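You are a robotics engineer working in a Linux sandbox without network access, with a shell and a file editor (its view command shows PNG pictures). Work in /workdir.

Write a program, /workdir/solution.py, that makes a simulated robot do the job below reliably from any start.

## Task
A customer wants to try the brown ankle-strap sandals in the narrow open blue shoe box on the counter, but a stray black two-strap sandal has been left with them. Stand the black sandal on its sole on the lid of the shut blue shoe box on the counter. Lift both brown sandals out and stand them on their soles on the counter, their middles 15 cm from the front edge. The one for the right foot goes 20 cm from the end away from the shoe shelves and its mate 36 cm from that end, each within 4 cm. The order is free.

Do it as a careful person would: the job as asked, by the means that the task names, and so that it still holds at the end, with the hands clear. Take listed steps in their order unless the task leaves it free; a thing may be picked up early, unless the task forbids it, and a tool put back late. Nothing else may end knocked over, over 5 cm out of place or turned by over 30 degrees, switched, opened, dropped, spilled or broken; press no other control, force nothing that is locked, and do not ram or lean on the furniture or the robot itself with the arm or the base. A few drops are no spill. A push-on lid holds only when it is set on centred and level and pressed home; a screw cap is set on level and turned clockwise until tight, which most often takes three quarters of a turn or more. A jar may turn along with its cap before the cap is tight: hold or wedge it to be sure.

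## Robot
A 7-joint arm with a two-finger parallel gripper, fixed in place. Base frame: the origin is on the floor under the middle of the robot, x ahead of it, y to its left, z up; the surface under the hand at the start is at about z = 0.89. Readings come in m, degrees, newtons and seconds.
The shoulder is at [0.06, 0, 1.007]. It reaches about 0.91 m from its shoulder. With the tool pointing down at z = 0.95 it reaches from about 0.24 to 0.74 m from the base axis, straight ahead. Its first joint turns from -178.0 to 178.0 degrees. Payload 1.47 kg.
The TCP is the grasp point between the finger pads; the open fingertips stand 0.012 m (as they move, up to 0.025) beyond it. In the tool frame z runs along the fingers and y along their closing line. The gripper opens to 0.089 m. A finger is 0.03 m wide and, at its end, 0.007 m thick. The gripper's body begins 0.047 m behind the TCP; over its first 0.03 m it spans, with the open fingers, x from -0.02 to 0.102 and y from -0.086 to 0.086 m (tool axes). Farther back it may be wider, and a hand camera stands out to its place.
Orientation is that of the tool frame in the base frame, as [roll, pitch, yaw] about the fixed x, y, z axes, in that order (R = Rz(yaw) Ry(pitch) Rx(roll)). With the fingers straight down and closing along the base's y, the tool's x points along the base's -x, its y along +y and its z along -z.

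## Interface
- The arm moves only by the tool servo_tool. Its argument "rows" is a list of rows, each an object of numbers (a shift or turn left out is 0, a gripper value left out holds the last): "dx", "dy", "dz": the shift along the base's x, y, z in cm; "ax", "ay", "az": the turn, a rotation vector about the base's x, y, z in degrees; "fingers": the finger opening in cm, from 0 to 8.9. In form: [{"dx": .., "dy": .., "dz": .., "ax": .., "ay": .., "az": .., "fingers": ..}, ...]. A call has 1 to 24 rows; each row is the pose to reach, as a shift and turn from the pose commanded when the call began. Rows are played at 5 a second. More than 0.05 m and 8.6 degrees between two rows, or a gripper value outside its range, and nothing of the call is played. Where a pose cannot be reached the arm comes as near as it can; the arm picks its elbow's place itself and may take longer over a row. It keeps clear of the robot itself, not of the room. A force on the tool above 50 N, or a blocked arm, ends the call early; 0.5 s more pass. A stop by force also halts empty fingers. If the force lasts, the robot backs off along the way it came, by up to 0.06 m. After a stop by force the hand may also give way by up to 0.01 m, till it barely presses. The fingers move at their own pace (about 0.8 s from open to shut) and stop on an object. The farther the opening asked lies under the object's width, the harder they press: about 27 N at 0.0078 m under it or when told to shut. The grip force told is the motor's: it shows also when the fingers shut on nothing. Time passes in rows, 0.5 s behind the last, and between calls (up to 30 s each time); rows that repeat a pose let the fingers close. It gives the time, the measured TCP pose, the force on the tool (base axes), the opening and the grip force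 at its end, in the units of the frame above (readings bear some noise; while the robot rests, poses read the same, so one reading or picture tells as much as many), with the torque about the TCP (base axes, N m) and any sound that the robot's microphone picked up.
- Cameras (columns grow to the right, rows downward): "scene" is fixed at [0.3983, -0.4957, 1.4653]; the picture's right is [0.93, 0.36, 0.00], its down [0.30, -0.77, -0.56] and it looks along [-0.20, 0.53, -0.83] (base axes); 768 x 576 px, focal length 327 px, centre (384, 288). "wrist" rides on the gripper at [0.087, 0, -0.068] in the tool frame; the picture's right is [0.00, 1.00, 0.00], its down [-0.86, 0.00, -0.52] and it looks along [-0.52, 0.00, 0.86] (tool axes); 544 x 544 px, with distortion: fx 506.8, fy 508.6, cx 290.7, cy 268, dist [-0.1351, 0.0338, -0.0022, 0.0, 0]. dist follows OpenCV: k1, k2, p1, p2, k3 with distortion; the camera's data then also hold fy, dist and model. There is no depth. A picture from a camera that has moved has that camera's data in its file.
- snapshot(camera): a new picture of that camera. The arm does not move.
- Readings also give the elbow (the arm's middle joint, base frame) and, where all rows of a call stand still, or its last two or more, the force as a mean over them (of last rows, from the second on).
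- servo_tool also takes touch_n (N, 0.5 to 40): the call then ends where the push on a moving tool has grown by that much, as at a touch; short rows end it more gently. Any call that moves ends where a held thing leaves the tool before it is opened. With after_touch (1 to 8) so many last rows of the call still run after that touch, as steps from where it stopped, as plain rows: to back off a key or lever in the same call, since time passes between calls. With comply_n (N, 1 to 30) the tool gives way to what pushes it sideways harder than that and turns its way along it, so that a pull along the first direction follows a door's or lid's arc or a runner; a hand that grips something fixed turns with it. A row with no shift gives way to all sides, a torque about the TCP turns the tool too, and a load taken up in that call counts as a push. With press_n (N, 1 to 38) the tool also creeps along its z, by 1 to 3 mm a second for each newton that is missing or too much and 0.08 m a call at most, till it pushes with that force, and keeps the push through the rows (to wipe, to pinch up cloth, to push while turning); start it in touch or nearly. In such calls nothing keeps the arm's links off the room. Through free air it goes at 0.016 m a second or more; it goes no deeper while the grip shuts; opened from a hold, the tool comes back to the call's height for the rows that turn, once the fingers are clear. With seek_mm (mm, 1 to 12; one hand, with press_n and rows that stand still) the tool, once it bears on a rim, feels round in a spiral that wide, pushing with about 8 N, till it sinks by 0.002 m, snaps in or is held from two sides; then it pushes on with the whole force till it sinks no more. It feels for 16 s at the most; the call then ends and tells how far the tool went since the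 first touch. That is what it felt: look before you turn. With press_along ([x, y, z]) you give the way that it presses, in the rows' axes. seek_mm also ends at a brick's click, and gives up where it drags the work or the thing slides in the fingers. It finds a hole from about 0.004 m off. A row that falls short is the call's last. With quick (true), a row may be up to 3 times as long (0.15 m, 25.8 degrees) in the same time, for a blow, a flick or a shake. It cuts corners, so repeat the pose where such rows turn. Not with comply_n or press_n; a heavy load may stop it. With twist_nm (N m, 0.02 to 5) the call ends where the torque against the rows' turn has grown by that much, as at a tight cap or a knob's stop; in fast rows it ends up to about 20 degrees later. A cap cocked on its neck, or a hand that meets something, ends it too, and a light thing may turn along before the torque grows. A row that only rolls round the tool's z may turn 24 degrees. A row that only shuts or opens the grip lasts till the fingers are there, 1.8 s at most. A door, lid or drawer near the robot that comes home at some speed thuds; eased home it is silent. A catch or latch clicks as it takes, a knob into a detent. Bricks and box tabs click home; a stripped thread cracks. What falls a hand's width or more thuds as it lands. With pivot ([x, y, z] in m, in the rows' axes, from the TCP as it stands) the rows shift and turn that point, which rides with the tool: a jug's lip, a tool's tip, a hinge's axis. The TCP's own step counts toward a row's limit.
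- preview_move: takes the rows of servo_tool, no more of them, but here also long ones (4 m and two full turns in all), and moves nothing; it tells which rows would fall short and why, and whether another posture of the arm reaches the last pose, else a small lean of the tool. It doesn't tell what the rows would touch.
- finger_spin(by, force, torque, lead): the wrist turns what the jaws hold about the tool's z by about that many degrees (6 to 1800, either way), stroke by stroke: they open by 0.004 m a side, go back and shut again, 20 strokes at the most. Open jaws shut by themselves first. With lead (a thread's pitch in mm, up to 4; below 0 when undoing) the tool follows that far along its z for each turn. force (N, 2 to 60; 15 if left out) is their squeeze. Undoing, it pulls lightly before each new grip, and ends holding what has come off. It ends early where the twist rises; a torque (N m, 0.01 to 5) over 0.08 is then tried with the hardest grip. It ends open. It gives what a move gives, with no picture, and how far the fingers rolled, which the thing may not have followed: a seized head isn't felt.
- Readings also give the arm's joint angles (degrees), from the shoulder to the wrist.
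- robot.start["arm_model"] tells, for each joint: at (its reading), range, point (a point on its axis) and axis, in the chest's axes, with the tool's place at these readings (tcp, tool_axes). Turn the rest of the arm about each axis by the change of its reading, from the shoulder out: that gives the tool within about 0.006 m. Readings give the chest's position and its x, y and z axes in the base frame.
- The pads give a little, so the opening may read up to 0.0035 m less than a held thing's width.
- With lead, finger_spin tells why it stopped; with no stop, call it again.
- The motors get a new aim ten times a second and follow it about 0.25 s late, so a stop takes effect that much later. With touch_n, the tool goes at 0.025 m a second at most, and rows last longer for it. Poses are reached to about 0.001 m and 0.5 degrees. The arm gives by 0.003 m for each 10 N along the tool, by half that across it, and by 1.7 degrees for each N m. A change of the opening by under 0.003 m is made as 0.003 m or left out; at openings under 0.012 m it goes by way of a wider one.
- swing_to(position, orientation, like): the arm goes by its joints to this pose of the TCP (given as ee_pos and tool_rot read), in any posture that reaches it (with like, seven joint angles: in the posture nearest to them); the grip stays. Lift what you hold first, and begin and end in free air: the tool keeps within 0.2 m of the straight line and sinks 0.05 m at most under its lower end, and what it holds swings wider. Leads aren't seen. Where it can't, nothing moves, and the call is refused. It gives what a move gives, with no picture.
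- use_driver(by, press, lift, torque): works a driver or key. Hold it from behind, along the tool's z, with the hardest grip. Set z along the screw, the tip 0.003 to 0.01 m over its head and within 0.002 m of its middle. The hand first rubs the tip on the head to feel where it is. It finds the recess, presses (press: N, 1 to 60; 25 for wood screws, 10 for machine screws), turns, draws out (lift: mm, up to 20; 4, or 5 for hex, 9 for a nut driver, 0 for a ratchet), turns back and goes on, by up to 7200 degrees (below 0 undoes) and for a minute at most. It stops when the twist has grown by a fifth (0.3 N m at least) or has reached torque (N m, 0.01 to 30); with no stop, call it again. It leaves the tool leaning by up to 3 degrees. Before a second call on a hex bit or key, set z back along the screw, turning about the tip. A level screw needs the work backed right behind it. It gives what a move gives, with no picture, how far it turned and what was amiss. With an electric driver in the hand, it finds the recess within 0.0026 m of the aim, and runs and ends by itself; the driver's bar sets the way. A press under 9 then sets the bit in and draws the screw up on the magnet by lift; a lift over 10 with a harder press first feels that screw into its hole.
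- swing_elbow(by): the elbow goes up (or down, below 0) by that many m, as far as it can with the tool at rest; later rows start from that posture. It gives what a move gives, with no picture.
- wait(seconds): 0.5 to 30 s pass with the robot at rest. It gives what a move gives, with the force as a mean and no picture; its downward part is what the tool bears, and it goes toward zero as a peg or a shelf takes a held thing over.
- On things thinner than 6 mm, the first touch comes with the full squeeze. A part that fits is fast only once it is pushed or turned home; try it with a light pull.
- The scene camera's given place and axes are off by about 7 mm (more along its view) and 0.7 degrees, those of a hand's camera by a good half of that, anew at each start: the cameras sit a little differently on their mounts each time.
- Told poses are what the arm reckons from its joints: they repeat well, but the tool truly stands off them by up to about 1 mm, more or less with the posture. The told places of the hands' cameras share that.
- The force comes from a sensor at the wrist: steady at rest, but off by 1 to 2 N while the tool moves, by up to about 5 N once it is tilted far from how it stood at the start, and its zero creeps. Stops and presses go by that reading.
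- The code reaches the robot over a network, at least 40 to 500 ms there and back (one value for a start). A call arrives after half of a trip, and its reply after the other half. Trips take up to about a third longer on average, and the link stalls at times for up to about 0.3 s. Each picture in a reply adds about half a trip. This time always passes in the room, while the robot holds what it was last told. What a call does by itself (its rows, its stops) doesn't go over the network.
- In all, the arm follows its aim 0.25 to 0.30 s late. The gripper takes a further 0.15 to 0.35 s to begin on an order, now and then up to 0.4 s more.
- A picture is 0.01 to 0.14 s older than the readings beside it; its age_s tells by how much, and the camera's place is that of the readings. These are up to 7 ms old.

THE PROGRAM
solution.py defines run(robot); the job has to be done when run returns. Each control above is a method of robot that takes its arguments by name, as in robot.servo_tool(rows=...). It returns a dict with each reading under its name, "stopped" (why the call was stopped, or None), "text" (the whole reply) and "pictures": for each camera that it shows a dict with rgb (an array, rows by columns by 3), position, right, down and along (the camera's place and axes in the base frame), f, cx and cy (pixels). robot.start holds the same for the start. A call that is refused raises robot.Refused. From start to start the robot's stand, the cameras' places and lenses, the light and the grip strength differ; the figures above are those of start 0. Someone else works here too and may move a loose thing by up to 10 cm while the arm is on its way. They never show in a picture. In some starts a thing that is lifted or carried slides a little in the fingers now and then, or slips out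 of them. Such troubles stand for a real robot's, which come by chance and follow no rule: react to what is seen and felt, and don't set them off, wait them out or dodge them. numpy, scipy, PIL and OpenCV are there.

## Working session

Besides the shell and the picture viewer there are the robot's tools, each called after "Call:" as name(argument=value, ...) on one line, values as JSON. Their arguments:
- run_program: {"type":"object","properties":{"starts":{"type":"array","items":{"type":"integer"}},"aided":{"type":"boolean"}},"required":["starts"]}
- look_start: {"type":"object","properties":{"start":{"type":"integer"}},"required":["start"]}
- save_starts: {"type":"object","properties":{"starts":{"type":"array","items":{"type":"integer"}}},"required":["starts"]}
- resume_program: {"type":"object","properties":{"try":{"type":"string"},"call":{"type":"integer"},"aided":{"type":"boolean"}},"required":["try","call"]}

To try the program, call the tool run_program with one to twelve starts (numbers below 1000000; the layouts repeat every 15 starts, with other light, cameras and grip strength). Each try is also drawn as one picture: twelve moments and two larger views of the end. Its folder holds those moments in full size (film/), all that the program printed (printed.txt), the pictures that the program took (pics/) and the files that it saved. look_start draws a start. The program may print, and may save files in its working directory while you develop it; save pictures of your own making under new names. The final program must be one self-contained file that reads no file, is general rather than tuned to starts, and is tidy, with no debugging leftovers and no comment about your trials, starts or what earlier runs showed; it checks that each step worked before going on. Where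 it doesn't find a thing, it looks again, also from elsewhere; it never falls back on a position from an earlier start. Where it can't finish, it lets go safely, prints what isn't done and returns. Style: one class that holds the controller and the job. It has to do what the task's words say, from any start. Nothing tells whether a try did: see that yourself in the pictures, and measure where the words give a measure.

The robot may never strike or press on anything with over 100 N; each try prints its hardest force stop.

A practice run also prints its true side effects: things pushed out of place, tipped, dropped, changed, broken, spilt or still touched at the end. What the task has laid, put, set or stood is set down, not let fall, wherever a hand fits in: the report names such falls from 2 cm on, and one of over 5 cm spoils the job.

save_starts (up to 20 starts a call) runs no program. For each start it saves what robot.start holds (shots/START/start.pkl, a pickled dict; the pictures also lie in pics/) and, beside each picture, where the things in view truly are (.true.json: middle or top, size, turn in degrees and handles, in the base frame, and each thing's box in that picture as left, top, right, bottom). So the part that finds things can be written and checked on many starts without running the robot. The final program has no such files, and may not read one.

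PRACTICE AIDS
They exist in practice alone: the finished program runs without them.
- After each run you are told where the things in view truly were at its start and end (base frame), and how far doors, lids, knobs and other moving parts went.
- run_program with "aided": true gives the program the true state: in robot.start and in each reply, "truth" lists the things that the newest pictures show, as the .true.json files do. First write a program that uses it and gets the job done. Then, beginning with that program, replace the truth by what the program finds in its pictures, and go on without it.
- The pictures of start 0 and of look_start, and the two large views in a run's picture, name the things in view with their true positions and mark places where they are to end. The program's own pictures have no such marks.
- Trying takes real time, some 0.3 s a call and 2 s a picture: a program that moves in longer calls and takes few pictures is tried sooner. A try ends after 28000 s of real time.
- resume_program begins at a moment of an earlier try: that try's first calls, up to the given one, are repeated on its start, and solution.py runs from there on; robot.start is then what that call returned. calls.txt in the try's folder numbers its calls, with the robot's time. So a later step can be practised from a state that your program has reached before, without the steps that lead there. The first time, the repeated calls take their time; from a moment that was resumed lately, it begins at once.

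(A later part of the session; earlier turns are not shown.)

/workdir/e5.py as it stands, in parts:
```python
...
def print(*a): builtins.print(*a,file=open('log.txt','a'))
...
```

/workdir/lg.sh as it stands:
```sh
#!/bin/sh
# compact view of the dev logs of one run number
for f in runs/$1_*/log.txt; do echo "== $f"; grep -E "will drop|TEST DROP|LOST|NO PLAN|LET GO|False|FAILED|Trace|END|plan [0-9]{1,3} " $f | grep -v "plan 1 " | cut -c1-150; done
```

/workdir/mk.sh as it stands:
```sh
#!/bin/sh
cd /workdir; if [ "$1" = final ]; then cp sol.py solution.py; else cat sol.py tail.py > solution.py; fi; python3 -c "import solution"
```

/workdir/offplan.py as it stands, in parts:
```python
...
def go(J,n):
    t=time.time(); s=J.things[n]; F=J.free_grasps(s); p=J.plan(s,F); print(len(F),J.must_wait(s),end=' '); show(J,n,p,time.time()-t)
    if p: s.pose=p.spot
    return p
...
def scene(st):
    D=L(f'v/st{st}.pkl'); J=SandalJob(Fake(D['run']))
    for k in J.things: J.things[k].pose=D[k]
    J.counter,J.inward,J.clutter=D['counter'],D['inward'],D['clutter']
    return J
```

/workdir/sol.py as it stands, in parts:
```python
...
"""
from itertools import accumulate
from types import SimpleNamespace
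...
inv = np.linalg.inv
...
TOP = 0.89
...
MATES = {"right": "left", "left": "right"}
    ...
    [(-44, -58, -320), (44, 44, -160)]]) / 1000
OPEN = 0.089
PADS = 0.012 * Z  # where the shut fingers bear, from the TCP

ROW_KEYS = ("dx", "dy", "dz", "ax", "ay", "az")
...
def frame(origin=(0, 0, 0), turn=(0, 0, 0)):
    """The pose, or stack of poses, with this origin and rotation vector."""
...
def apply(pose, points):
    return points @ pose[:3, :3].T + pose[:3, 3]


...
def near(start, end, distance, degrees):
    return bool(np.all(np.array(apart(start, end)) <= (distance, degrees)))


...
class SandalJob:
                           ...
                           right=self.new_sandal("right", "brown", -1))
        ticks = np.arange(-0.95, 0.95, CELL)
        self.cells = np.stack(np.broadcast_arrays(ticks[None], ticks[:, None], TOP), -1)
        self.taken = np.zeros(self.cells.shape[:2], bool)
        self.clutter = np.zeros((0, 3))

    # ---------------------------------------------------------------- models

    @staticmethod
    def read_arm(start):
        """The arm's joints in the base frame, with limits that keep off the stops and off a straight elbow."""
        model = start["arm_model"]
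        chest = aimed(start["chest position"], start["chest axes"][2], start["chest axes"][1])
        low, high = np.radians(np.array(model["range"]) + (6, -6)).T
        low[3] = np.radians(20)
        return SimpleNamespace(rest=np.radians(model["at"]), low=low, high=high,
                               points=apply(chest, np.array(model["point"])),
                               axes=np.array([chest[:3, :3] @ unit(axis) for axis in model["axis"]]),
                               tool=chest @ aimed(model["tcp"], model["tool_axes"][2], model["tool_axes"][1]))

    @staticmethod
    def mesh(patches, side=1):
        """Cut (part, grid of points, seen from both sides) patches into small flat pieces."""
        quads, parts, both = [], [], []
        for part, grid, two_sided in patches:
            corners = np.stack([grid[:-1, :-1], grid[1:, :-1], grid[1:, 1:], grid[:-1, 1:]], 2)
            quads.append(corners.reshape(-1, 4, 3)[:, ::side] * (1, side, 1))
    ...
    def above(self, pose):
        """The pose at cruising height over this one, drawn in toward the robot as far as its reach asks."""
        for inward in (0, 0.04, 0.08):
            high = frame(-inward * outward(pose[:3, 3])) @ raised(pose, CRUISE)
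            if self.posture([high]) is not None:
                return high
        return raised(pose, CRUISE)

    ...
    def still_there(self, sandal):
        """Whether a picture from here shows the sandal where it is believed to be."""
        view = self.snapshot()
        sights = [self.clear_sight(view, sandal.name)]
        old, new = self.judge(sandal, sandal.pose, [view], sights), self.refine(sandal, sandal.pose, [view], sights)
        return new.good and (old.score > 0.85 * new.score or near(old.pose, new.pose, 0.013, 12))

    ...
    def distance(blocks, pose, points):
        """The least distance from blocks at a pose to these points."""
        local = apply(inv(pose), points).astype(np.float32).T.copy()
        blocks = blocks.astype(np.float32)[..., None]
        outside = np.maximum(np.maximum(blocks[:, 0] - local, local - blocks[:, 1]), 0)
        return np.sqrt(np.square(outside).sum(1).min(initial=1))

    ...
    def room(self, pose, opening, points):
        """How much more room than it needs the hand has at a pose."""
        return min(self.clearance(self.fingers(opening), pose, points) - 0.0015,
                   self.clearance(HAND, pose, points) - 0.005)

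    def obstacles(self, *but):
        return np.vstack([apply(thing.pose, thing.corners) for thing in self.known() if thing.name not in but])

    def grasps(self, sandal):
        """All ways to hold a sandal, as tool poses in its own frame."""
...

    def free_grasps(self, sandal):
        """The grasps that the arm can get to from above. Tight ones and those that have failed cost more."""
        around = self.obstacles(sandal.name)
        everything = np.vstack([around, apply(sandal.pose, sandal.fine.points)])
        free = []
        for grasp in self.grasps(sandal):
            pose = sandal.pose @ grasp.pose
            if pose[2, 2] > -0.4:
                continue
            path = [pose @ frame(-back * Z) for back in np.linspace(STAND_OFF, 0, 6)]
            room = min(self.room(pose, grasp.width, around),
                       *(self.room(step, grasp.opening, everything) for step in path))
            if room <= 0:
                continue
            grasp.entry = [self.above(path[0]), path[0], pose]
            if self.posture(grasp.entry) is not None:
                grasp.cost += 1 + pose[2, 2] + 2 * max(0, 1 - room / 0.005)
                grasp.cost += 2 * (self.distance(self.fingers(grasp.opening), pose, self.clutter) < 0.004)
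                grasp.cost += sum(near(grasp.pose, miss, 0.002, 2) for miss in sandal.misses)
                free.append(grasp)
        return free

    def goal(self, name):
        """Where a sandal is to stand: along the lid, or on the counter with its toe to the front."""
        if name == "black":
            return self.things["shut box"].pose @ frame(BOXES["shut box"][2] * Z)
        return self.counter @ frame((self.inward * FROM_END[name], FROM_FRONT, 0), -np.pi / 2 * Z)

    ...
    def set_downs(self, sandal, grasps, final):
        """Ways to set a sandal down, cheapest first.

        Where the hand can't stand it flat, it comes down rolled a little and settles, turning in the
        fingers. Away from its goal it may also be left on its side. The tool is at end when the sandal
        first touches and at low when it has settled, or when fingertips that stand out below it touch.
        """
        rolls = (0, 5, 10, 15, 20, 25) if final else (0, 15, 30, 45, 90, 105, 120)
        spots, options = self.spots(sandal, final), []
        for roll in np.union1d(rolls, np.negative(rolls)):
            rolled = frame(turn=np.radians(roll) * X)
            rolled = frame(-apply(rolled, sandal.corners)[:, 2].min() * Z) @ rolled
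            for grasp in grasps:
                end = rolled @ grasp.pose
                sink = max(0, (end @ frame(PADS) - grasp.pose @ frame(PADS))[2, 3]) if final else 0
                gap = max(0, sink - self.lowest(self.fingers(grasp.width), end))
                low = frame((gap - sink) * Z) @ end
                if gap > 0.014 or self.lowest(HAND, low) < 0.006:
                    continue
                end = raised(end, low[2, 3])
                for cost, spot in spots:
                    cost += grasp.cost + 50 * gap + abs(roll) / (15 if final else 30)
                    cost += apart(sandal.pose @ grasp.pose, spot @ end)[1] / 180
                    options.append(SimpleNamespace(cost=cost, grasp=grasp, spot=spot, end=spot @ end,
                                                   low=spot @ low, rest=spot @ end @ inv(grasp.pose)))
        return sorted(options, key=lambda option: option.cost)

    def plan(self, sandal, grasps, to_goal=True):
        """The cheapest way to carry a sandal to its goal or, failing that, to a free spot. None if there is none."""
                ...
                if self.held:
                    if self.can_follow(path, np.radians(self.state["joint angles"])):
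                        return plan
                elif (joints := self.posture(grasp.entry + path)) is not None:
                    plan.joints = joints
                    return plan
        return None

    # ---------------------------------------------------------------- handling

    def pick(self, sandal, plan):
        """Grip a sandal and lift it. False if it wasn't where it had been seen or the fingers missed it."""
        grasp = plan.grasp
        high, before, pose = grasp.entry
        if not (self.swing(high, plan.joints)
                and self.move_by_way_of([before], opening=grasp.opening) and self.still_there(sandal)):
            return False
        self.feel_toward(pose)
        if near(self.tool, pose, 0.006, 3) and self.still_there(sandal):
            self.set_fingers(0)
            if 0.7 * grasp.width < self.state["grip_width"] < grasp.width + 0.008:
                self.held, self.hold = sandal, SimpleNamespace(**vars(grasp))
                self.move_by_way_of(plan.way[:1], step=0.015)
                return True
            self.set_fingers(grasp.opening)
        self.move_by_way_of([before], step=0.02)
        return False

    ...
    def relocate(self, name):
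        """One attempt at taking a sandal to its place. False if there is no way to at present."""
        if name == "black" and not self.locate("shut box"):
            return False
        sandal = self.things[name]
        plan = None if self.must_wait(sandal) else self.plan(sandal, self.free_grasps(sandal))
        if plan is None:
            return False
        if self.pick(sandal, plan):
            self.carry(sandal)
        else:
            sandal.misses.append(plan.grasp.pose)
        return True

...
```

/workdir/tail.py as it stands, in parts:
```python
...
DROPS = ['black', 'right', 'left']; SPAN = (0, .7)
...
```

```bash
cd /workdir && sed -i "s/^DROPS = .*/DROPS = ['right', 'left']; SPAN = (0, .55)/" tail.py && ./mk.sh dev
```

```text
(no output)
```

Call:
run_program(starts=[6,7,8,9,10,11,12,13], aided=true)

```text
start 6: the program ran to its end; ended at 223 s after 132 calls; force stops 0; side effects: none; picture: runs/015_start6/film.png
truly, at the start (base frame, m): black two-strap sandal middle [0.474, -0.247, 1.016], turned -135.0 degrees; 168 by 300 mm shoe box lid middle [0.643, -0.078, 0.974], turned -135.0 degrees; walnut ankle-strap sandal middle [0.445, -0.277, 0.931], turned 135.0 degrees; walnut ankle-strap sandal middle [0.504, -0.219, 0.931], turned 135.0 degrees; harbour sandal box middle [0.474, -0.247, 0.94], turned -135.0 degrees; foam applicator middle [0.484, -0.435, 0.903]; crepe suede brush middle [0.421, -0.498, 0.905], turned -51.0 degrees; old sale sticker middle [0.543, -0.025, 0.988], turned -125.0 degrees; new hold card middle [0.364, -0.59, 0.89], turned -131.0 degrees; VOID stamp middle [0.552, -0.551, 0.929], turned -130.0 degrees; HELD stamp middle [0.619, -0.491, 0.926], turned -143.0 degrees
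truly, at the end (base frame, m): black two-strap sandal middle [0.643, -0.076, 1.014], turned 136.0 degrees; 168 by 300 mm shoe box lid middle [0.643, -0.078, 0.974], turned -135.0 degrees; walnut ankle-strap sandal middle [0.271, -0.39, 0.916], turned 135.0 degrees; walnut ankle-strap sandal middle [0.15, -0.511, 0.916], turned 137.0 degrees; crepe suede brush middle [0.421, -0.498, 0.905], turned -51.0 degrees; new hold card middle [0.364, -0.59, 0.89], turned -131.0 degrees; foam applicator middle [0.484, -0.435, 0.903]; harbour sandal box middle [0.484, -0.238, 0.94], turned -137.0 degrees; dust cloth middle [0.219, -0.707, 0.893], its own corners [[0.211, -0.622, 0.891], [0.207, -0.625, 0.893], [0.209, -0.627, 0.894], [0.215, -0.626, 0.896]], 27% lying open
truly, parts that move: top care unit drawer slides from 0 (shut) to 465 (open) mm: 0 at the start, 0 to 0 on the way, 0 at the end
Done: the black sandal on the lid of the shut box
Done: the right brown sandal on the counter
Done: the left brown sandal on the counter

start 7: the program ran to its end; ended at 196 s after 132 calls; force stops 0; side effects: none; picture: runs/015_start7/film.png
truly, at the start (base frame, m): black two-strap sandal middle [0.51, -0.283, 1.016], turned -135.0 degrees; 168 by 300 mm shoe box lid middle [0.679, -0.113, 0.974], turned -135.0 degrees; walnut ankle-strap sandal middle [0.48, -0.313, 0.931], turned 135.0 degrees; stock counter top [0.933, -0.141, 0.89], turned -135.0 degrees; walnut ankle-strap sandal middle [0.539, -0.254, 0.931], turned 135.0 degrees; old sale sticker middle [0.578, -0.06, 0.988], turned -125.0 degrees; harbour sandal box middle [0.509, -0.283, 0.94], turned -135.0 degrees
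truly, at the end (base frame, m): black two-strap sandal middle [0.675, -0.114, 1.014], turned 136.0 degrees; 168 by 300 mm shoe box lid middle [0.679, -0.113, 0.974], turned -135.0 degrees; walnut ankle-strap sandal middle [0.304, -0.426, 0.916], turned 136.0 degrees; stock counter top [0.933, -0.141, 0.89], turned -135.0 degrees; walnut ankle-strap sandal middle [0.183, -0.545, 0.916], turned 136.0 degrees; crepe suede brush middle [0.456, -0.534, 0.905], turned -51.0 degrees; new hold card middle [0.4, -0.626, 0.89], turned -131.0 degrees; foam applicator middle [0.52, -0.47, 0.903]; harbour sandal box middle [0.509, -0.281, 0.94], turned -135.0 degrees; dust cloth middle [0.255, -0.742, 0.893], its own corners [[0.247, -0.657, 0.891], [0.242, -0.66, 0.893], [0.244, -0.663, 0.894], [0.25, -0.662, 0.896]], 27% lying open
truly, parts that move: printer power switch turns from -12 (shut) to 12 (open) degrees: 12 at the start, 12 to 12 on the way, 12 at the end; print key slides from 0 (shut) to 3 (open) mm: -0 at the start, -0 to -0 on the way, -0 at the end; markdown dial turns from -45 (shut) to 45 (open) degrees: -45 at the start, -45 to -45 on the way, -45 at the end; clear key slides from 0 (shut) to 3 (open) mm: -0 at the start, -0 to -0 on the way, -0 at the end; scanner trigger slides from 0 (shut) to 5 (open) mm: -0 at the start, -0 to -0 on the way, -0 at the end
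Done: the black sandal on the lid of the shut box
Done: the right brown sandal on the counter
Done: the left brown sandal on the counter

start 8: the program ran to its end; ended at 230 s after 146 calls; force stops 0; side effects: none; picture: runs/015_start8/film.png
truly, at the start (base frame, m): black two-strap sandal middle [0.58, -0.283, 1.016], turned -135.0 degrees; 168 by 300 mm shoe box lid middle [0.75, -0.113, 0.974], turned -135.0 degrees; walnut ankle-strap sandal middle [0.551, -0.313, 0.931], turned 135.0 degrees; stock counter top [1.004, -0.141, 0.89], turned -135.0 degrees; walnut ankle-strap sandal middle [0.61, -0.254, 0.931], turned 135.0 degrees
truly, at the end (base frame, m): black two-strap sandal middle [0.754, -0.118, 1.014], turned 136.0 degrees; 168 by 300 mm shoe box lid middle [0.75, -0.113, 0.974], turned -135.0 degrees; walnut ankle-strap sandal middle [0.378, -0.426, 0.916], turned 132.0 degrees; stock counter top [1.004, -0.141, 0.89], turned -135.0 degrees; walnut ankle-strap sandal middle [0.26, -0.545, 0.916], turned 133.0 degrees; crepe suede brush middle [0.527, -0.534, 0.905], turned -51.0 degrees; new hold card middle [0.47, -0.626, 0.89], turned -131.0 degrees; foam applicator middle [0.591, -0.47, 0.903]; harbour sandal box middle [0.578, -0.281, 0.94], turned -134.0 degrees; dust cloth middle [0.325, -0.742, 0.893], its own corners [[0.317, -0.657, 0.891], [0.313, -0.66, 0.893], [0.315, -0.663, 0.894], [0.321, -0.662, 0.896]], 27% lying open; VOID stamp middle [0.658, -0.587, 0.929], turned -130.0 degrees
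truly, parts that move: print key slides from 0 (shut) to 3 (open) mm: -0 at the start, -0 to -0 on the way, -0 at the end; printer power switch turns from -12 (shut) to 12 (open) degrees: 12 at the start, 12 to 12 on the way, 12 at the end; scanner trigger slides from 0 (shut) to 5 (open) mm: -0 at the start, -0 to -0 on the way, -0 at the end
Done: the black sandal on the lid of the shut box
Done: the right brown sandal on the counter
Done: the left brown sandal on the counter

start 9: the program ran to its end; ended at 213 s after 122 calls; force stops 0; side effects: sandal g3 right was dropped, not set down; walnut ankle-strap sandal was let fall 13 cm into its place; picture: runs/015_start9/film.png
truly, at the start (base frame, m): black two-strap sandal middle [0.474, -0.247, 1.016], turned -135.0 degrees; 168 by 300 mm shoe box lid middle [0.643, -0.078, 0.974], turned -135.0 degrees; walnut ankle-strap sandal middle [0.445, -0.277, 0.931], turned 135.0 degrees; stock counter top [0.898, -0.106, 0.89], turned -135.0 degrees; walnut ankle-strap sandal middle [0.504, -0.219, 0.931], turned 135.0 degrees; harbour sandal box middle [0.474, -0.247, 0.94], turned -135.0 degrees; crepe suede brush middle [0.421, -0.498, 0.905], turned -51.0 degrees; foam applicator middle [0.484, -0.435, 0.903]
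truly, at the end (base frame, m): black two-strap sandal middle [0.644, -0.081, 1.014], turned 137.0 degrees; 168 by 300 mm shoe box lid middle [0.643, -0.078, 0.974], turned -135.0 degrees; walnut ankle-strap sandal middle [0.271, -0.392, 0.916], turned 134.0 degrees; stock counter top [0.898, -0.106, 0.89], turned -135.0 degrees; walnut ankle-strap sandal middle [0.473, -0.222, 0.92], turned 147.0 degrees; old sale sticker middle [0.543, -0.025, 0.988], turned -125.0 degrees; harbour sandal box middle [0.471, -0.246, 0.94], turned -135.0 degrees; fern sandal box middle [0.643, -0.078, 0.938], turned -135.0 degrees; foam applicator middle [0.484, -0.435, 0.903]; barcode scanner middle [0.716, -0.461, 0.972], turned -135.0 degrees
truly, parts that move: printer power switch turns from -12 (shut) to 12 (open) degrees: 12 at the start, 12 to 12 on the way, 12 at the end; print key slides from 0 (shut) to 3 (open) mm: -0 at the start, -0 to -0 on the way, -0 at the end; markdown dial turns from -45 (shut) to 45 (open) degrees: -45 at the start, -45 to -45 on the way, -45 at the end; parcel scale tare button slides from 0 (shut) to 2 (open) mm: -0 at the start, -0 to -0 on the way, -0 at the end
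Done: the black sandal on the lid of the shut box
Not done: the right brown sandal on the counter
Done: the left brown sandal on the counter

start 10: the program ran to its end; ended at 294 s after 143 calls; force stops 0; side effects: none; picture: runs/015_start10/film.png
truly, at the start (base frame, m): black two-strap sandal middle [0.51, -0.283, 1.016], turned -135.0 degrees; 168 by 300 mm shoe box lid middle [0.679, -0.113, 0.974], turned -135.0 degrees; walnut ankle-strap sandal middle [0.48, -0.313, 0.931], turned 135.0 degrees; stock counter top [0.933, -0.141, 0.89], turned -135.0 degrees; walnut ankle-strap sandal middle [0.539, -0.254, 0.931], turned 135.0 degrees; old sale sticker middle [0.578, -0.06, 0.988], turned -125.0 degrees; fern sandal box middle [0.679, -0.113, 0.938], turned -135.0 degrees
truly, at the end (base frame, m): black two-strap sandal middle [0.682, -0.115, 1.014], turned 142.0 degrees; 168 by 300 mm shoe box lid middle [0.679, -0.113, 0.974], turned -135.0 degrees; walnut ankle-strap sandal middle [0.312, -0.421, 0.916], turned 143.0 degrees; stock counter top [0.933, -0.141, 0.89], turned -135.0 degrees; walnut ankle-strap sandal middle [0.191, -0.547, 0.916], turned 136.0 degrees; crepe suede brush middle [0.46, -0.537, 0.905], turned -50.0 degrees; new hold card middle [0.4, -0.626, 0.89], turned -131.0 degrees; foam applicator middle [0.52, -0.47, 0.903]; harbour sandal box middle [0.511, -0.283, 0.94], turned -135.0 degrees; dust cloth middle [0.255, -0.742, 0.893], its own corners [[0.247, -0.657, 0.891], [0.242, -0.66, 0.893], [0.244, -0.663, 0.894], [0.25, -0.662, 0.896]], 27% lying open; VOID stamp middle [0.587, -0.587, 0.929], turned -130.0 degrees
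truly, parts that move: printer power switch turns from -12 (shut) to 12 (open) degrees: 12 at the start, 12 to 12 on the way, 12 at the end; print key slides from 0 (shut) to 3 (open) mm: -0 at the start, -0 to -0 on the way, -0 at the end; markdown dial turns from -45 (shut) to 45 (open) degrees: -45 at the start, -45 to -45 on the way, -45 at the end; clear key slides from 0 (shut) to 3 (open) mm: -0 at the start, -0 to -0 on the way, -0 at the end; scanner trigger slides from 0 (shut) to 5 (open) mm: -0 at the start, -0 to -0 on the way, -0 at the end; parcel scale tare button slides from 0 (shut) to 2 (open) mm: -0 at the start, -0 to -0 on the way, -0 at the end; top care unit drawer slides from 0 (shut) to 465 (open) mm: 0 at the start, 0 to 0 on the way, 0 at the end
Done: the black sandal on the lid of the shut box
Done: the right brown sandal on the counter
Done: the left brown sandal on the counter

start 11: the program ran to its end; ended at 211 s after 132 calls; force stops 0; side effects: none; picture: runs/015_start11/film.png
truly, at the start (base frame, m): black two-strap sandal middle [0.58, -0.283, 1.016], turned -135.0 degrees; 168 by 300 mm shoe box lid middle [0.75, -0.113, 0.974], turned -135.0 degrees; walnut ankle-strap sandal middle [0.551, -0.313, 0.931], turned 135.0 degrees; stock counter top [1.004, -0.141, 0.89], turned -135.0 degrees; walnut ankle-strap sandal middle [0.61, -0.254, 0.931], turned 135.0 degrees; old sale sticker middle [0.649, -0.06, 0.988], turned -125.0 degrees
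truly, at the end (base frame, m): black two-strap sandal middle [0.755, -0.11, 1.014], turned 135.0 degrees; 168 by 300 mm shoe box lid middle [0.75, -0.113, 0.974], turned -135.0 degrees; walnut ankle-strap sandal middle [0.38, -0.422, 0.916], turned 133.0 degrees; stock counter top [1.004, -0.141, 0.89], turned -135.0 degrees; walnut ankle-strap sandal middle [0.263, -0.542, 0.916], turned 135.0 degrees; crepe suede brush middle [0.527, -0.534, 0.905], turned -51.0 degrees; new hold card middle [0.47, -0.626, 0.89], turned -131.0 degrees; foam applicator middle [0.591, -0.47, 0.903]; harbour sandal box middle [0.581, -0.284, 0.94], turned -135.0 degrees; dust cloth middle [0.325, -0.742, 0.893], its own corners [[0.317, -0.657, 0.891], [0.313, -0.66, 0.893], [0.315, -0.663, 0.894], [0.321, -0.662, 0.896]], 27% lying open; VOID stamp middle [0.658, -0.587, 0.929], turned -130.0 degrees
truly, parts that move: printer power switch turns from -12 (shut) to 12 (open) degrees: 12 at the start, 12 to 12 on the way, 12 at the end; print key slides from 0 (shut) to 3 (open) mm: -0 at the start, -0 to -0 on the way, -0 at the end; clear key slides from 0 (shut) to 3 (open) mm: -0 at the start, -0 to -0 on the way, -0 at the end; markdown dial turns from -45 (shut) to 45 (open) degrees: -45 at the start, -45 to -45 on the way, -45 at the end
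Done: the black sandal on the lid of the shut box
Done: the right brown sandal on the counter
Done: the left brown sandal on the counter

start 12: the program ran to its end; ended at 267 s after 132 calls; force stops 0; side effects: none; picture: runs/015_start12/film.png
truly, at the start (base frame, m): black two-strap sandal middle [0.51, -0.283, 1.016], turned -135.0 degrees; 168 by 300 mm shoe box lid middle [0.679, -0.113, 0.974], turned -135.0 degrees; walnut ankle-strap sandal middle [0.48, -0.313, 0.931], turned 135.0 degrees; stock counter top [0.933, -0.141, 0.89], turned -135.0 degrees; walnut ankle-strap sandal middle [0.539, -0.254, 0.931], turned 135.0 degrees; old sale sticker middle [0.578, -0.06, 0.988], turned -125.0 degrees; harbour sandal box middle [0.509, -0.283, 0.94], turned -135.0 degrees; fern sandal box middle [0.679, -0.113, 0.938], turned -135.0 degrees
truly, at the end (base frame, m): black two-strap sandal middle [0.68, -0.114, 1.014], turned 134.0 degrees; 168 by 300 mm shoe box lid middle [0.679, -0.113, 0.974], turned -135.0 degrees; walnut ankle-strap sandal middle [0.304, -0.425, 0.916], turned 135.0 degrees; stock counter top [0.933, -0.141, 0.89], turned -135.0 degrees; walnut ankle-strap sandal middle [0.185, -0.544, 0.916], turned 135.0 degrees; crepe suede brush middle [0.456, -0.534, 0.905], turned -51.0 degrees; new hold card middle [0.4, -0.626, 0.89], turned -131.0 degrees; foam applicator middle [0.52, -0.47, 0.903]; harbour sandal box middle [0.509, -0.283, 0.94], turned -135.0 degrees; top care unit drawer middle [0.34, -0.51, 0.761], slid to 0.0 (shut 0.0, open 0.465); dust cloth middle [0.255, -0.742, 0.893], its own corners [[0.246, -0.657, 0.891], [0.242, -0.661, 0.893], [0.244, -0.663, 0.894], [0.25, -0.662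, 0.896]], 27% lying open; VOID stamp middle [0.587, -0.587, 0.929], turned -130.0 degrees
truly, parts that move: printer power switch turns from -12 (shut) to 12 (open) degrees: 12 at the start, 12 to 12 on the way, 12 at the end; print key slides from 0 (shut) to 3 (open) mm: -0 at the start, -0 to -0 on the way, -0 at the end; top care unit drawer slides from 0 (shut) to 465 (open) mm: 0 at the start, 0 to 0 on the way, 0 at the end; markdown dial turns from -45 (shut) to 45 (open) degrees: -45 at the start, -45 to -45 on the way, -45 at the end; clear key slides from 0 (shut) to 3 (open) mm: -0 at the start, -0 to -0 on the way, -0 at the end; second care unit drawer slides from 0 (shut) to 465 (open) mm: 0 at the start, 0 to 0 on the way, 0 at the end
Done: the black sandal on the lid of the shut box
Done: the right brown sandal on the counter
Done: the left brown sandal on the counter

start 13: the program ran to its end; ended at 289 s after 180 calls; force stops 0; side effects: sandal g3 left was dropped, not set down; walnut ankle-strap sandal was let fall 9 cm into its place; picture: runs/015_start13/film.png
truly, at the start (base frame, m): black two-strap sandal middle [0.58, -0.283, 1.016], turned -135.0 degrees; 168 by 300 mm shoe box lid middle [0.75, -0.113, 0.974], turned -135.0 degrees; walnut ankle-strap sandal middle [0.551, -0.313, 0.931], turned 135.0 degrees; stock counter top [1.004, -0.141, 0.89], turned -135.0 degrees; walnut ankle-strap sandal middle [0.61, -0.254, 0.931], turned 135.0 degrees; harbour sandal box middle [0.58, -0.283, 0.94], turned -135.0 degrees; crepe suede brush middle [0.527, -0.534, 0.905], turned -51.0 degrees; foam applicator middle [0.591, -0.47, 0.903]; new hold card middle [0.47, -0.626, 0.89], turned -131.0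 degrees
truly, at the end (base frame, m): black two-strap sandal middle [0.754, -0.109, 1.014], turned 136.0 degrees; 168 by 300 mm shoe box lid middle [0.75, -0.113, 0.974], turned -135.0 degrees; walnut ankle-strap sandal middle [0.593, -0.294, 0.92], turned 116.0 degrees; stock counter top [1.004, -0.141, 0.89], turned -135.0 degrees; walnut ankle-strap sandal middle [0.261, -0.544, 0.916], turned 136.0 degrees; crepe suede brush middle [0.527, -0.534, 0.905], turned -51.0 degrees; new hold card middle [0.47, -0.626, 0.89], turned -131.0 degrees; harbour sandal box middle [0.581, -0.28, 0.94], turned -135.0 degrees; top care unit drawer middle [0.411, -0.51, 0.761], slid to 0.0 (shut 0.0, open 0.465); dust cloth middle [0.325, -0.742, 0.893], its own corners [[0.317, -0.657, 0.891], [0.313, -0.66, 0.893], [0.315, -0.663, 0.894], [0.321, -0.662, 0.896]], 27% lying open; VOID stamp middle [0.658, -0.587, 0.929], turned -130.0 degrees
truly, parts that move: top care unit drawer slides from 0 (shut) to 465 (open) mm: 0 at the start, 0 to 0 on the way, 0 at the end; print key slides from 0 (shut) to 3 (open) mm: -0 at the start, -0 to -0 on the way, -0 at the end; markdown dial turns from -45 (shut) to 45 (open) degrees: -45 at the start, -45 to -45 on the way, -45 at the end; printer lid turns from 0 (shut) to 100 (open) degrees: -0 at the start, -0 to -0 on the way, -0 at the end; printer power switch turns from -12 (shut) to 12 (open) degrees: 12 at the start, 12 to 12 on the way, 12 at the end; second care unit drawer slides from 0 (shut) to 465 (open) mm: 0 at the start, 0 to 0 on the way, 0 at the end
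Done: the black sandal on the lid of the shut box
Done: the right brown sandal on the counter
Not done: the left brown sandal on the counter
```

```bash
cd /workdir && for s in 9 13; do echo "== $s"; sed -n '/TEST DROP/,$p' runs/015_start$s/log.txt | grep -v "no view" | cut -c1-170 | head -48; done; ./lg.sh 015 | grep -A9 -E "start(8|10)/" | cut -c1-140
```

```text
== 9
  TEST DROP at [607.3 131.2 201.7]
  LOST 0.0
LOCATE right t 107.5
  rec open box True 3 q0.60 s93 [604.9 188.6  50. ] y135 t0 ERR [-2.4 -1.   0.   0.4  0. ] 1.0s
  rec right True 3 q0.78 s42 [623.6 173.3  32. ] y147 t1 ERR [-2.1 -0.7  2.  -0.6  0.8] 1.3s
  rec left True 3 q0.71 s20 [563.6 188.7  42.5] y135 t89 ERR [-1.9 -3.1  1.5 -0.2  0.8] 1.4s
LOCATE left t 118.7
  rec open box True 3 q0.72 s67 [605.5 188.3  50. ] y135 t0 ERR [-1.7 -1.3  0.  -0.1  0. ] 1.6s
  rec right True 3 q0.76 s46 [623.5 173.   31. ] y147 t1 ERR [-2.2 -1.1  1.  -0.8  0.5] 3.2s
  rec left True 3 q0.72 s15 [564.1 189.1  43.6] y134 t89 ERR [-1.5 -2.7  2.6 -0.9  0.8] 2.3s
  plan 14 cost 0.12 w33 z [ 0.9 -9.5 -3.1] x [ 0.3 -3.1  9.5] rest [364.5 150.   32.7] y135 t10  h [205, 179, 101] 0.1s
  there True q 0.75 0.89 ratio 0.86 [5.  1.3]
  there True q 0.68 0.89 ratio 0.76 [8.5 4.6]
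  fingers 0 0.0328 24.2 [1.0, 0.1, 0.4]
  watch w33.2 q 0.47 0.84 SLID [16.  12.8] old  [-0.5  3.8 13.4  2.  10.8] new [564.9 185.4 158.6] y135 t76 ERR [ 0.8  0.7  3.6  2.8 -1.5]
  plan 1 cost 0.12 w33 z [ 0.4 -8.6 -5.1] x [-0.  -5.1  8.6] rest [360. 150.  26.] y135 t0  h [225, 206, 105, 91] 0.0s
  watch w32.8 q 0.78 0.86 SLID [3.4 3.1] old  [-1.6 -0.7  3.9  0.6 -5.6] new [358.  150.9  74. ] y133 t3 ERR [-3.2 -0.6  2.  -0.7 -3. ]
  stop stopped in row 13: the force on the tool changed by as much as was asked; the commanded po short [12.4  0.6] F [0.1, 0.0, 1.0] []
  watch w32.5 q 0.79 0.87 SLID [4.3 6.2] old  [-1.7 -1.7 -3.9  0.9  2.3] new [358.4 151.   25.4] y132 t4 ERR [-2.8 -0.5 -0.6 -0.5  3.8]
  fingers 0.065 0.0653 0.1 [0.1, 0.0, 0.0]
LOCATE left t 163.9
  rec left True 3 q0.83 s60 [359.3 149.5  26.9] y134 t1 ERR [-1.9 -2.   0.9  0.   0.6] 1.5s
LOCATE right t 174.5
  rec open box True 3 q0.79 s127 [604.3 189.4  50. ] y-45 t0 ERR [-1.5 -0.2 -0.   0.1  0. ] 1.8s
  rec right True 3 q0.77 s51 [622.4 172.4  31.5] y147 t0 ERR [-1.8 -1.7  1.5 -0.1  0.2] 1.1s
  NO PLAN 0
LOCATE black t 182.8
  rec shut box True 3 q0.87 s169 [844.9 192.7  50. ] y135 t0 ERR [-1.4  0.3 -0.  -0.4  0. ] 0.7s
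  rec black True 3 q0.73 s47 [845.  195.2 126.3] y137 t2 ERR [ 0.1 -0.1  2.3 -0.2  1.9] 1.3s
LOCATE right t 192.9
  rec open box True 3 q0.79 s126 [604.2 189.4  50. ] y-45 t0 ERR [-1.6 -0.3 -0.   0.3  0. ] 1.0s
  rec right True 3 q0.78 s52 [622.4 172.2  31.5] y147 t0 ERR [-1.8 -1.8  1.5 -0.2  0.3] 1.1s
  NO PLAN 0
LOCATE right t 203.0
  rec open box True 3 q0.79 s125 [604.4 189.7  50. ] y-45 t0 ERR [-1.4  0.1  0.   0.3  0. ] 1.9s
  rec right True 3 q0.78 s52 [622.4 172.3  31.4] y147 t0 ERR [-1.8 -1.8  1.4 -0.1  0.3] 3.0s
END t 212.6 real 268 cpu 39 pics 52
== 13
  TEST DROP at [549.9 128.1 203.8]
  LOST 0.0
LOCATE left t 140.0
  rec open box True 3 q0.70 s96 [610.  192.2  50. ] y135 t0 ERR [ 2.8  1.1  0.  -0.3  0. ] 1.2s
  rec left True 3 q0.76 s44 [608.8 209.   33.2] y117 t0 ERR [ 3.2 -0.4  3.2  0.6  0.5] 1.2s
  plan 13 cost 0.01 w33 z [ 0.1 -1.  -9.9] x [ 0.9 -9.9  1. ] rest [360. 150.  26.] y136 t0  h [165, 164, 89] 0.4s
  there True q 0.76 0.80 ratio 0.94 [2.2 3.7]
  there False q -0.31 0.63 ratio -1.15 [91.2 85.7]
LOCATE left t 164.7
  rec open box True 3 q0.80 s124 [610.6 191.5  50. ] y135 t0 ERR [ 3.4  0.5 -0.  -0.3  0. ] 1.1s
  rec left True 3 q0.79 s54 [608.3 209.2  31.7] y117 t1 ERR [ 2.6 -0.2  1.7  0.8  0.5] 1.2s
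  plan 12 cost 0.02 w33 z [ 0.2 -2.1 -9.8] x [ 0.9 -9.7  2.1] rest [360. 138.  26.] y136 t0  h [166, 165, 90] 0.7s
  there True q 0.77 0.85 ratio 0.91 [2.6 3.4]
  there False q 0.31 0.35 ratio 0.86 [2.5 3.5]
LOCATE left t 189.0
  rec open box True 3 q0.80 s125 [610.4 191.6  50. ] y135 t0 ERR [ 3.2  0.5 -0.  -0.3  0. ] 1.1s
  rec left True 3 q0.80 s55 [608.4 209.1  31.6] y117 t0 ERR [ 2.7 -0.3  1.6  0.7  0.2] 1.2s
  plan 12 cost 0.58 w33 z [ 0.3 -3.1 -9.5] x [-0.9  9.5 -3.1] rest [360. 138.  26.] y136 t0  h [166, 166, 91] 0.4s
  there True q 0.76 0.90 ratio 0.89 [3.6 2. ]
  there False q -0.41 0.00 ratio -14845.36 [45.9 34.5]
LOCATE left t 213.0
  rec open box True 3 q0.79 s125 [610.3 191.4  50. ] y-45 t0 ERR [ 3.   0.4 -0.  -0.4  0. ] 1.1s
  rec left True 3 q0.79 s54 [608.5 209.1  31.6] y117 t0 ERR [ 2.9 -0.3  1.6  0.6  0.2] 2.6s
  plan 12 cost 0.65 w33 z [ 0.3 -3.1 -9.5] x [-0.9  9.5 -3.1] rest [360. 138.  26.] y136 t0  h [166, 166, 91] 0.3s
  there True q 0.74 0.89 ratio 0.88 [3.9 2.5]
  there False q -0.38 0.00 ratio -9748.16 [31.5 17. ]
LOCATE left t 237.7
  rec open box True 3 q0.80 s125 [610.4 191.4  50. ] y135 t0 ERR [ 3.2  0.4  0.  -0.3  0. ] 1.1s
  rec left True 3 q0.79 s54 [608.4 209.4  31.4] y117 t0 ERR [ 2.7 -0.   1.4  0.6  0.1] 1.1s
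  plan 12 cost 1.01 w33 z [ 0.1 -1.  -9.9] x [ 0.9 -9.9  1. ] rest [360. 138.  26.] y136 t0  h [164, 164, 89] 0.3s
  there True q 0.71 0.77 ratio 0.90 [3.7 3.7]
  there False q -0.70 0.53 ratio -3.22 [90. 59.]
LOCATE left t 262.1
  rec open box True 3 q0.80 s125 [610.4 191.4  50. ] y135 t0 ERR [ 3.2  0.4 -0.  -0.2  0. ] 1.1s
  rec left True 3 q0.78 s53 [608.3 209.2  31.5] y117 t0 ERR [ 2.7 -0.2  1.5  0.6  0.2] 1.2s
LOCATE black t 271.0
  rec shut box True 3 q0.84 s164 [849.2 192.7  50. ] y-45 t0 ERR [ 4.4 -1.8 -0.  -0.   0. ] 0.7s
  rec black True 3 q0.73 s46 [854.2 193.7 125.7] y136 t2 ERR [ 3.8 -0.9  1.7 -0.2  1.9] 1.2s
LOCATE right t 280.1
  rec right True 3 q0.81 s58 [197.4 149.1  26.7] y135 t0 ERR [ 2.8  1.3  0.7 -0.9  0.2] 1.3s
END t 289.2 real 326 cpu 50 pics 71
== runs/015_start10/log.txt
will drop ('left', 0.38396497419334163)
  plan 49 cost 0.00 w60 z [  0.   0. -10.] x [-10.   0.   0.] rest [848.8 194.2 126. ] y135 t0  h [145, 144, 142] 1.1s
  plan 14 cost 0.46 w33 z [ 0.9  9.5 -3.1] x [0.3 3.1 9.5] rest [195.5 150.   32.7] y136 t10  h [201, 203, 123, 99, 78] 0.1s
  plan 14 cost 0.31 w33 z [ 0.9 -9.7 -2.1] x [ 0.2 -2.1  9.8] rest [371.  144.   40.9] y136 t25  h [201, 182, 111] 0.1s
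  TEST DROP at [489.2 117.8 187.7]
  LOST 0.0
  SWING FAILED [ 282.9 -338.5 1134.5] [-58.2 -46.    7.5 148.4 -29.8  34.1  19.2]
  SWING FAILED [ 247.9 -299.2 1130. ] [-60.9 -67.1   5.9 166.9 -27.5  20.6  13.4]
  plan 80 cost 0.00 w33 z [ 0.1 -1.  -9.9] x [-0.9  9.9 -1. ] rest [360. 150.  26.] y136 t0  h [92, 87] 2.5s
--
== runs/015_start8/log.txt
will drop ('right', 0.07040384665356358)
  plan 31 cost 0.01 w60 z [-1.7  0.  -9.8] x [-9.8  0.   1.7] rest [847.8 192.2 128.6] y135 t0  h [145, 143, 142] 0.5s
  plan 12 cost 0.31 w33 z [ 0.9  9.7 -2.1] x [0.2 2.1 9.8] rest [193.3 150.   35.7] y135 t15  h [201, 202, 123, 97, 81] 0.2s
  TEST DROP at [643.  135.9 202.6]
  LOST 0.0
  rec right False 3 q0.40 s0 None 1.5s
  plan 12 cost 0.70 w33 z [ 0.8  9.1 -4.1] x [0.4 4.1 9.1] rest [200. 150.  26.] y135 t0  h [197, 213, 124, 88, 62] 0.1s
  plan 11 cost 0.31 w33 z [ 0.9 -9.7 -2.1] x [ 0.2 -2.1  9.8] rest [371.  150.   40.9] y135 t25  h [201, 182, 111] 0.1s
END t 230.1 real 275 cpu 39 pics 61
```

```bash
cd /workdir && ls runs/015_start13/*.jpg | tail -22 | tr '\n' ' '; ls runs/015_start9/*.jpg | tail -8 | tr '\n' ' '; python3 - <<'E'
import cv2,glob,numpy as np
a=sorted(glob.glob('runs/015_start13/d*_there.jpg'))[6:]
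b=sorted(glob.glob('runs/015_start9/d*_recright.jpg'))[-1]
top=np.hstack([cv2.resize(cv2.imread(f),(400,400)) for f in (a[0],a[1],a[3],a[5])])
bot=cv2.resize(cv2.imread(b),(1200,400)); bot=np.hstack([bot,cv2.resize(cv2.imread(a[4]),(400,400))])
cv2.imwrite('v/a.jpg',np.vstack([top,bot]))
E
```

```text
runs/015_start13/d15_recleft.jpg runs/015_start13/d16_there.jpg runs/015_start13/d17_there.jpg runs/015_start13/d18_watch.jpg runs/015_start13/d19_recleft.jpg runs/015_start13/d20_there.jpg runs/015_start13/d21_there.jpg runs/015_start13/d22_recleft.jpg runs/015_start13/d23_there.jpg runs/015_start13/d24_there.jpg runs/015_start13/d25_recleft.jpg runs/015_start13/d26_there.jpg runs/015_start13/d27_there.jpg runs/015_start13/d28_recleft.jpg runs/015_start13/d29_there.jpg runs/015_start13/d30_there.jpg runs/015_start13/d31_recleft.jpg runs/015_start13/d32_there.jpg runs/015_start13/d33_there.jpg runs/015_start13/d34_recleft.jpg runs/015_start13/d35_recblack.jpg runs/015_start13/d36_recright.jpg runs/015_start9/d19_watch.jpg runs/015_start9/d20_watch.jpg runs/015_start9/d21_watch.jpg runs/015_start9/d22_recleft.jpg runs/015_start9/d23_recright.jpg runs/015_start9/d24_recblack.jpg runs/015_start9/d25_recright.jpg runs/015_start9/d26_recright.jpg 
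```

View /workdir/v/a.jpg

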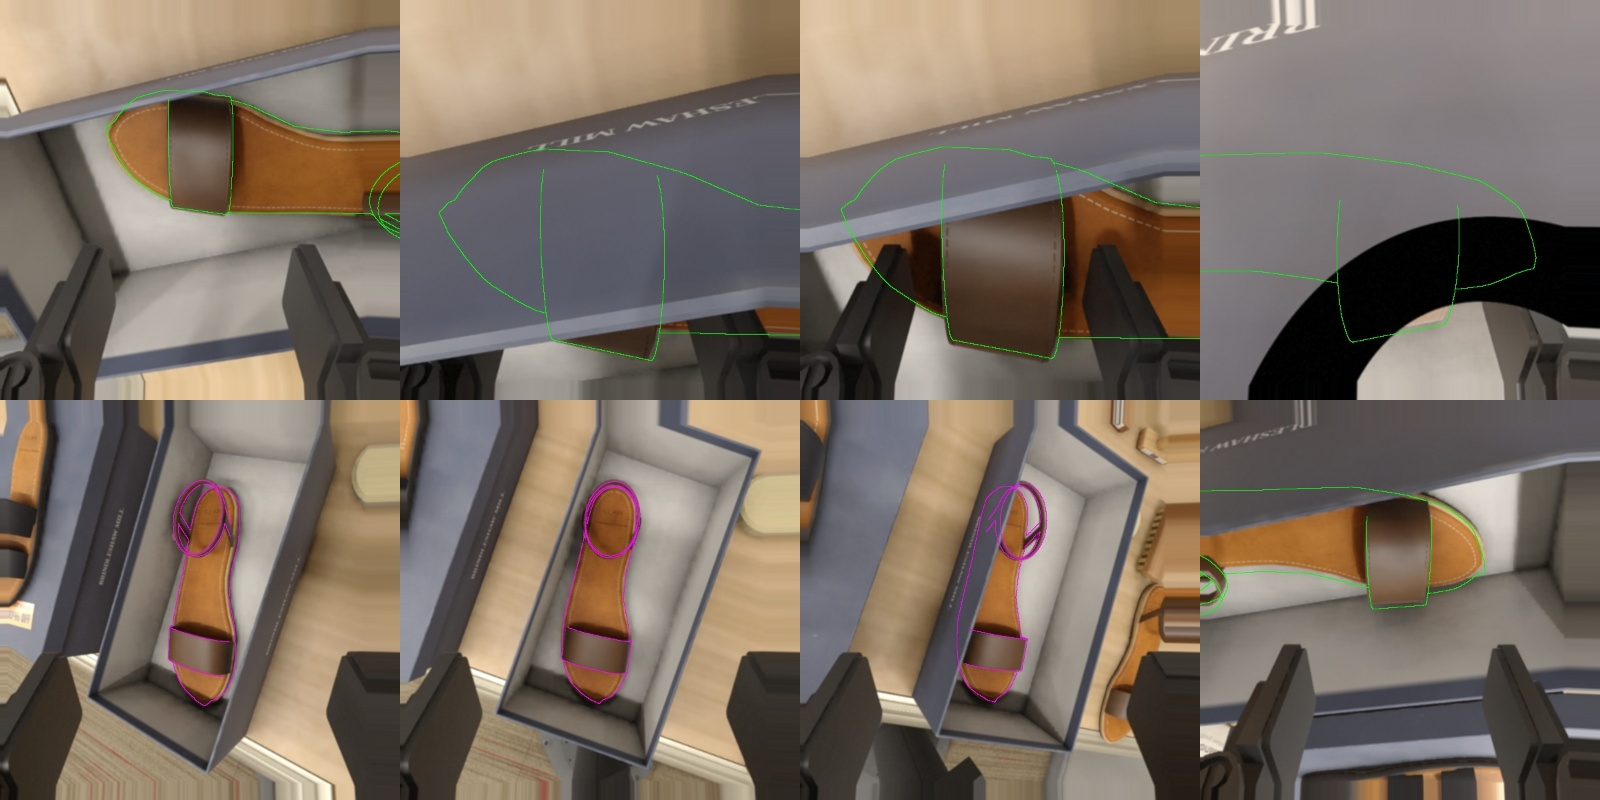

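```bash
cd /workdir && export OMP_NUM_THREADS=1 OPENBLAS_NUM_THREADS=1 && cat > cover.py <<'E'
# how many plausible resting poses after a fall have a plan
from offplan import *
cv2.setNumThreads(1)
def sample(J,name,where,roll,g):
    s=J.things[name]; B=J.things['open box'].pose
    for _ in range(20000):
        R=frame(turn=g.uniform(0,2*np.pi)*Z)@frame(turn=np.radians(roll)*X)
        if where=='box':
            P=B@frame((g.uniform(-.05,.05),g.uniform(-.06,.06),0))@R
            P[2,3]+=TOP+.003-apply(P,s.corners)[:,2].min(); l=apply(inv(B),apply(P,s.corners))
            if (abs(l[:,:2])<(.147,.070)).all(): return P
        else:
            P=J.counter@frame((J.inward*g.uniform(.15,.55),g.uniform(.08,.22),0))@frame(turn=(np.pi/2*g.choice((1,-1))+g.normal(0,.4))*Z)@frame(turn=np.radians(roll)*X)
            P[2,3]+=TOP-apply(P,s.corners)[:,2].min()
            if J.distance(s.blocks,P,J.obstacles(name))>.001 and J.distance(s.blocks,P,J.clutter)>.001: return P
def attempt(J,s):
    return J.plan_for(s) if hasattr(J,'plan_for') else J.plan(s,J.free_grasps(s))
g=np.random.default_rng(int(sys.argv[1])); N=int(sys.argv[2])
for where in sys.argv[3].split(','):
  for roll in (0,90,180):
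    res=[]; t=time.time()
    for k in range(N):
        J=scene(k%3); name=('left','right')[k//3%2]; T=J.things
        T['black'].pose=J.goal('black'); T[MATES[name]].pose=J.goal(MATES[name])
        s=T[name]; s.pose=sample(J,name,where,roll*g.choice((1,-1)),g); p=attempt(J,s)
        res.append('-' if p is None else 'G' if near(p.spot,J.goal(name),.03,180) and p.rest[2,2]>.85 else 't')
    print(where,roll,''.join(res),'%.1fs'%((time.time()-t)/N),flush=True)
E
(python3 cover.py 0 30 box > v/b0.txt & python3 cover.py 0 18 counter > v/b1.txt; wait); cat v/b0.txt v/b1.txt
```

```text
box 0 -G-GGGG-GGGG-G-tG-GGGGt-tGGGtG 2.0s
box 90 G--GttGtG-GGtGtGtGt-GGG--t-tGt 0.5s
box 180 ------------------------------ 0.1s
counter 0 GGGGGGGGGGGGGGGGGG 3.0s
counter 90 GGGGGGGGGGGGGGGGGG 1.9s
counter 180 ------------------ 0.4s
```

```bash
cd /workdir && export OMP_NUM_THREADS=1 OPENBLAS_NUM_THREADS=1 && python3 - <<'E'
s=open('sol.py').read()
def rep(a,b):
    global s
    assert s.count(a)==1,(s.count(a),a); s=s.replace(a,b)
rep('from itertools import accumulate','from itertools import accumulate, product')
rep('''    def free_grasps(self, sandal):
        """The grasps that the arm can get to from above. Tight ones and those that have failed cost more."""
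''','''    @staticmethod
    def cramped(grasps):
        """Variants of grasps for tight places: less open, shallower and leaning along the closing line."""
        return [SimpleNamespace(cost=grasp.cost + 100 * back + 5 * abs(lean), width=grasp.width,
                                pose=grasp.pose @ frame(PADS) @ frame(-back * Z, lean * X) @ frame(-PADS),
                                opening=min(grasp.opening, grasp.width + 0.018))
                for grasp, back, lean in product(grasps, BACKS, np.radians(LEANS))]

    def free_grasps(self, sandal, grasps):
        """The grasps that the arm can get to from above. Tight ones and those that have failed cost more."""
''')
rep('''        for grasp in self.grasps(sandal):
            pose = sandal.pose @ grasp.pose
            if pose[2, 2] > -0.4:
                continue
''','''        for grasp in grasps:
            pose = sandal.pose @ grasp.pose
            if pose[2, 2] > -0.4 or self.room(pose, grasp.opening, around) <= 0:
                continue
''')
rep('(0, 15, 30, 45, 90, 105, 120)','(0, 15, 30, 45, 90, 105, 120, 135)')
rep('''    # ---------------------------------------------------------------- handling
''','''    def plan_for(self, sandal):
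        """A way to take a sandal from where it lies, with room for the hand if there is any."""
        return (self.plan(sandal, self.free_grasps(sandal, self.grasps(sandal)))
                or self.plan(sandal, self.free_grasps(sandal, self.cramped(self.grasps(sandal)))))

    # ---------------------------------------------------------------- handling
''')
rep('self.plan(sandal, self.free_grasps(sandal))\n','self.plan_for(sandal)\n')
rep('''        if near(self.tool, pose, 0.006, 3) and self.still_there(sandal):''','''        if near(self.tool, pose, 0.006, 3) and (sandal.misses or self.still_there(sandal)):''')
rep('OPEN = 0.089\n','OPEN = 0.089\nBACKS, LEANS = (0, 0.008), (0, 10, -10, 20, -20)\n')
open('sol.py','w').write(s)
E
sed -i 's/F=J.free_grasps(s);/F=J.free_grasps(s,J.grasps(s));/' offplan.py
sed -i 's/^g=np.random/if len(sys.argv)>4: sol.BACKS,sol.LEANS=eval(sys.argv[4])\ng=np.random/' cover.py
(python3 cover.py 0 30 box > v/b0.txt & (python3 cover.py 0 30 box "(0,.008),(0,)" > v/b1.txt; python3 cover.py 0 9 counter >> v/b1.txt); wait); cat v/b0.txt v/b1.txt
```

```text
box 0 GGtGGGGGGGGGGGttGGGGGGtGtGGGtG 2.6s
box 90 GGtGttGtGtGGtGtGtGtGGGGtGtGtGt 1.1s
box 180 ------------------------------ 0.2s
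box 0 -G-GGGG-GGGGGG-tG-GGGGtGtGGGtG 1.7s
box 90 G--GttGtG-GGtGtGtGt-GGGtGtGtGt 1.0s
box 180 ------------------------------ 0.1s
counter 0 GGGGGGGGG 3.0s
counter 90 GGGGGGGGG 0.8s
counter 180 ttttttttt 0.5s
```

```bash
cd /workdir && python3 - <<'E'
s=open('sol.py').read()
s=s.replace('BACKS, LEANS = (0, 0.008), (0, 10, -10, 20, -20)\n','').replace('product(grasps, BACKS, np.radians(LEANS))','product(grasps, (0, 0.008), np.radians((0, 10, -10, 20, -20)))')
open('sol.py','w').write(s)
E
sed -i "s/^DROPS = .*/DROPS = ['right', 'left']; SPAN = (0, .25)/" tail.py && ./mk.sh dev
```

```text
(no output)
```

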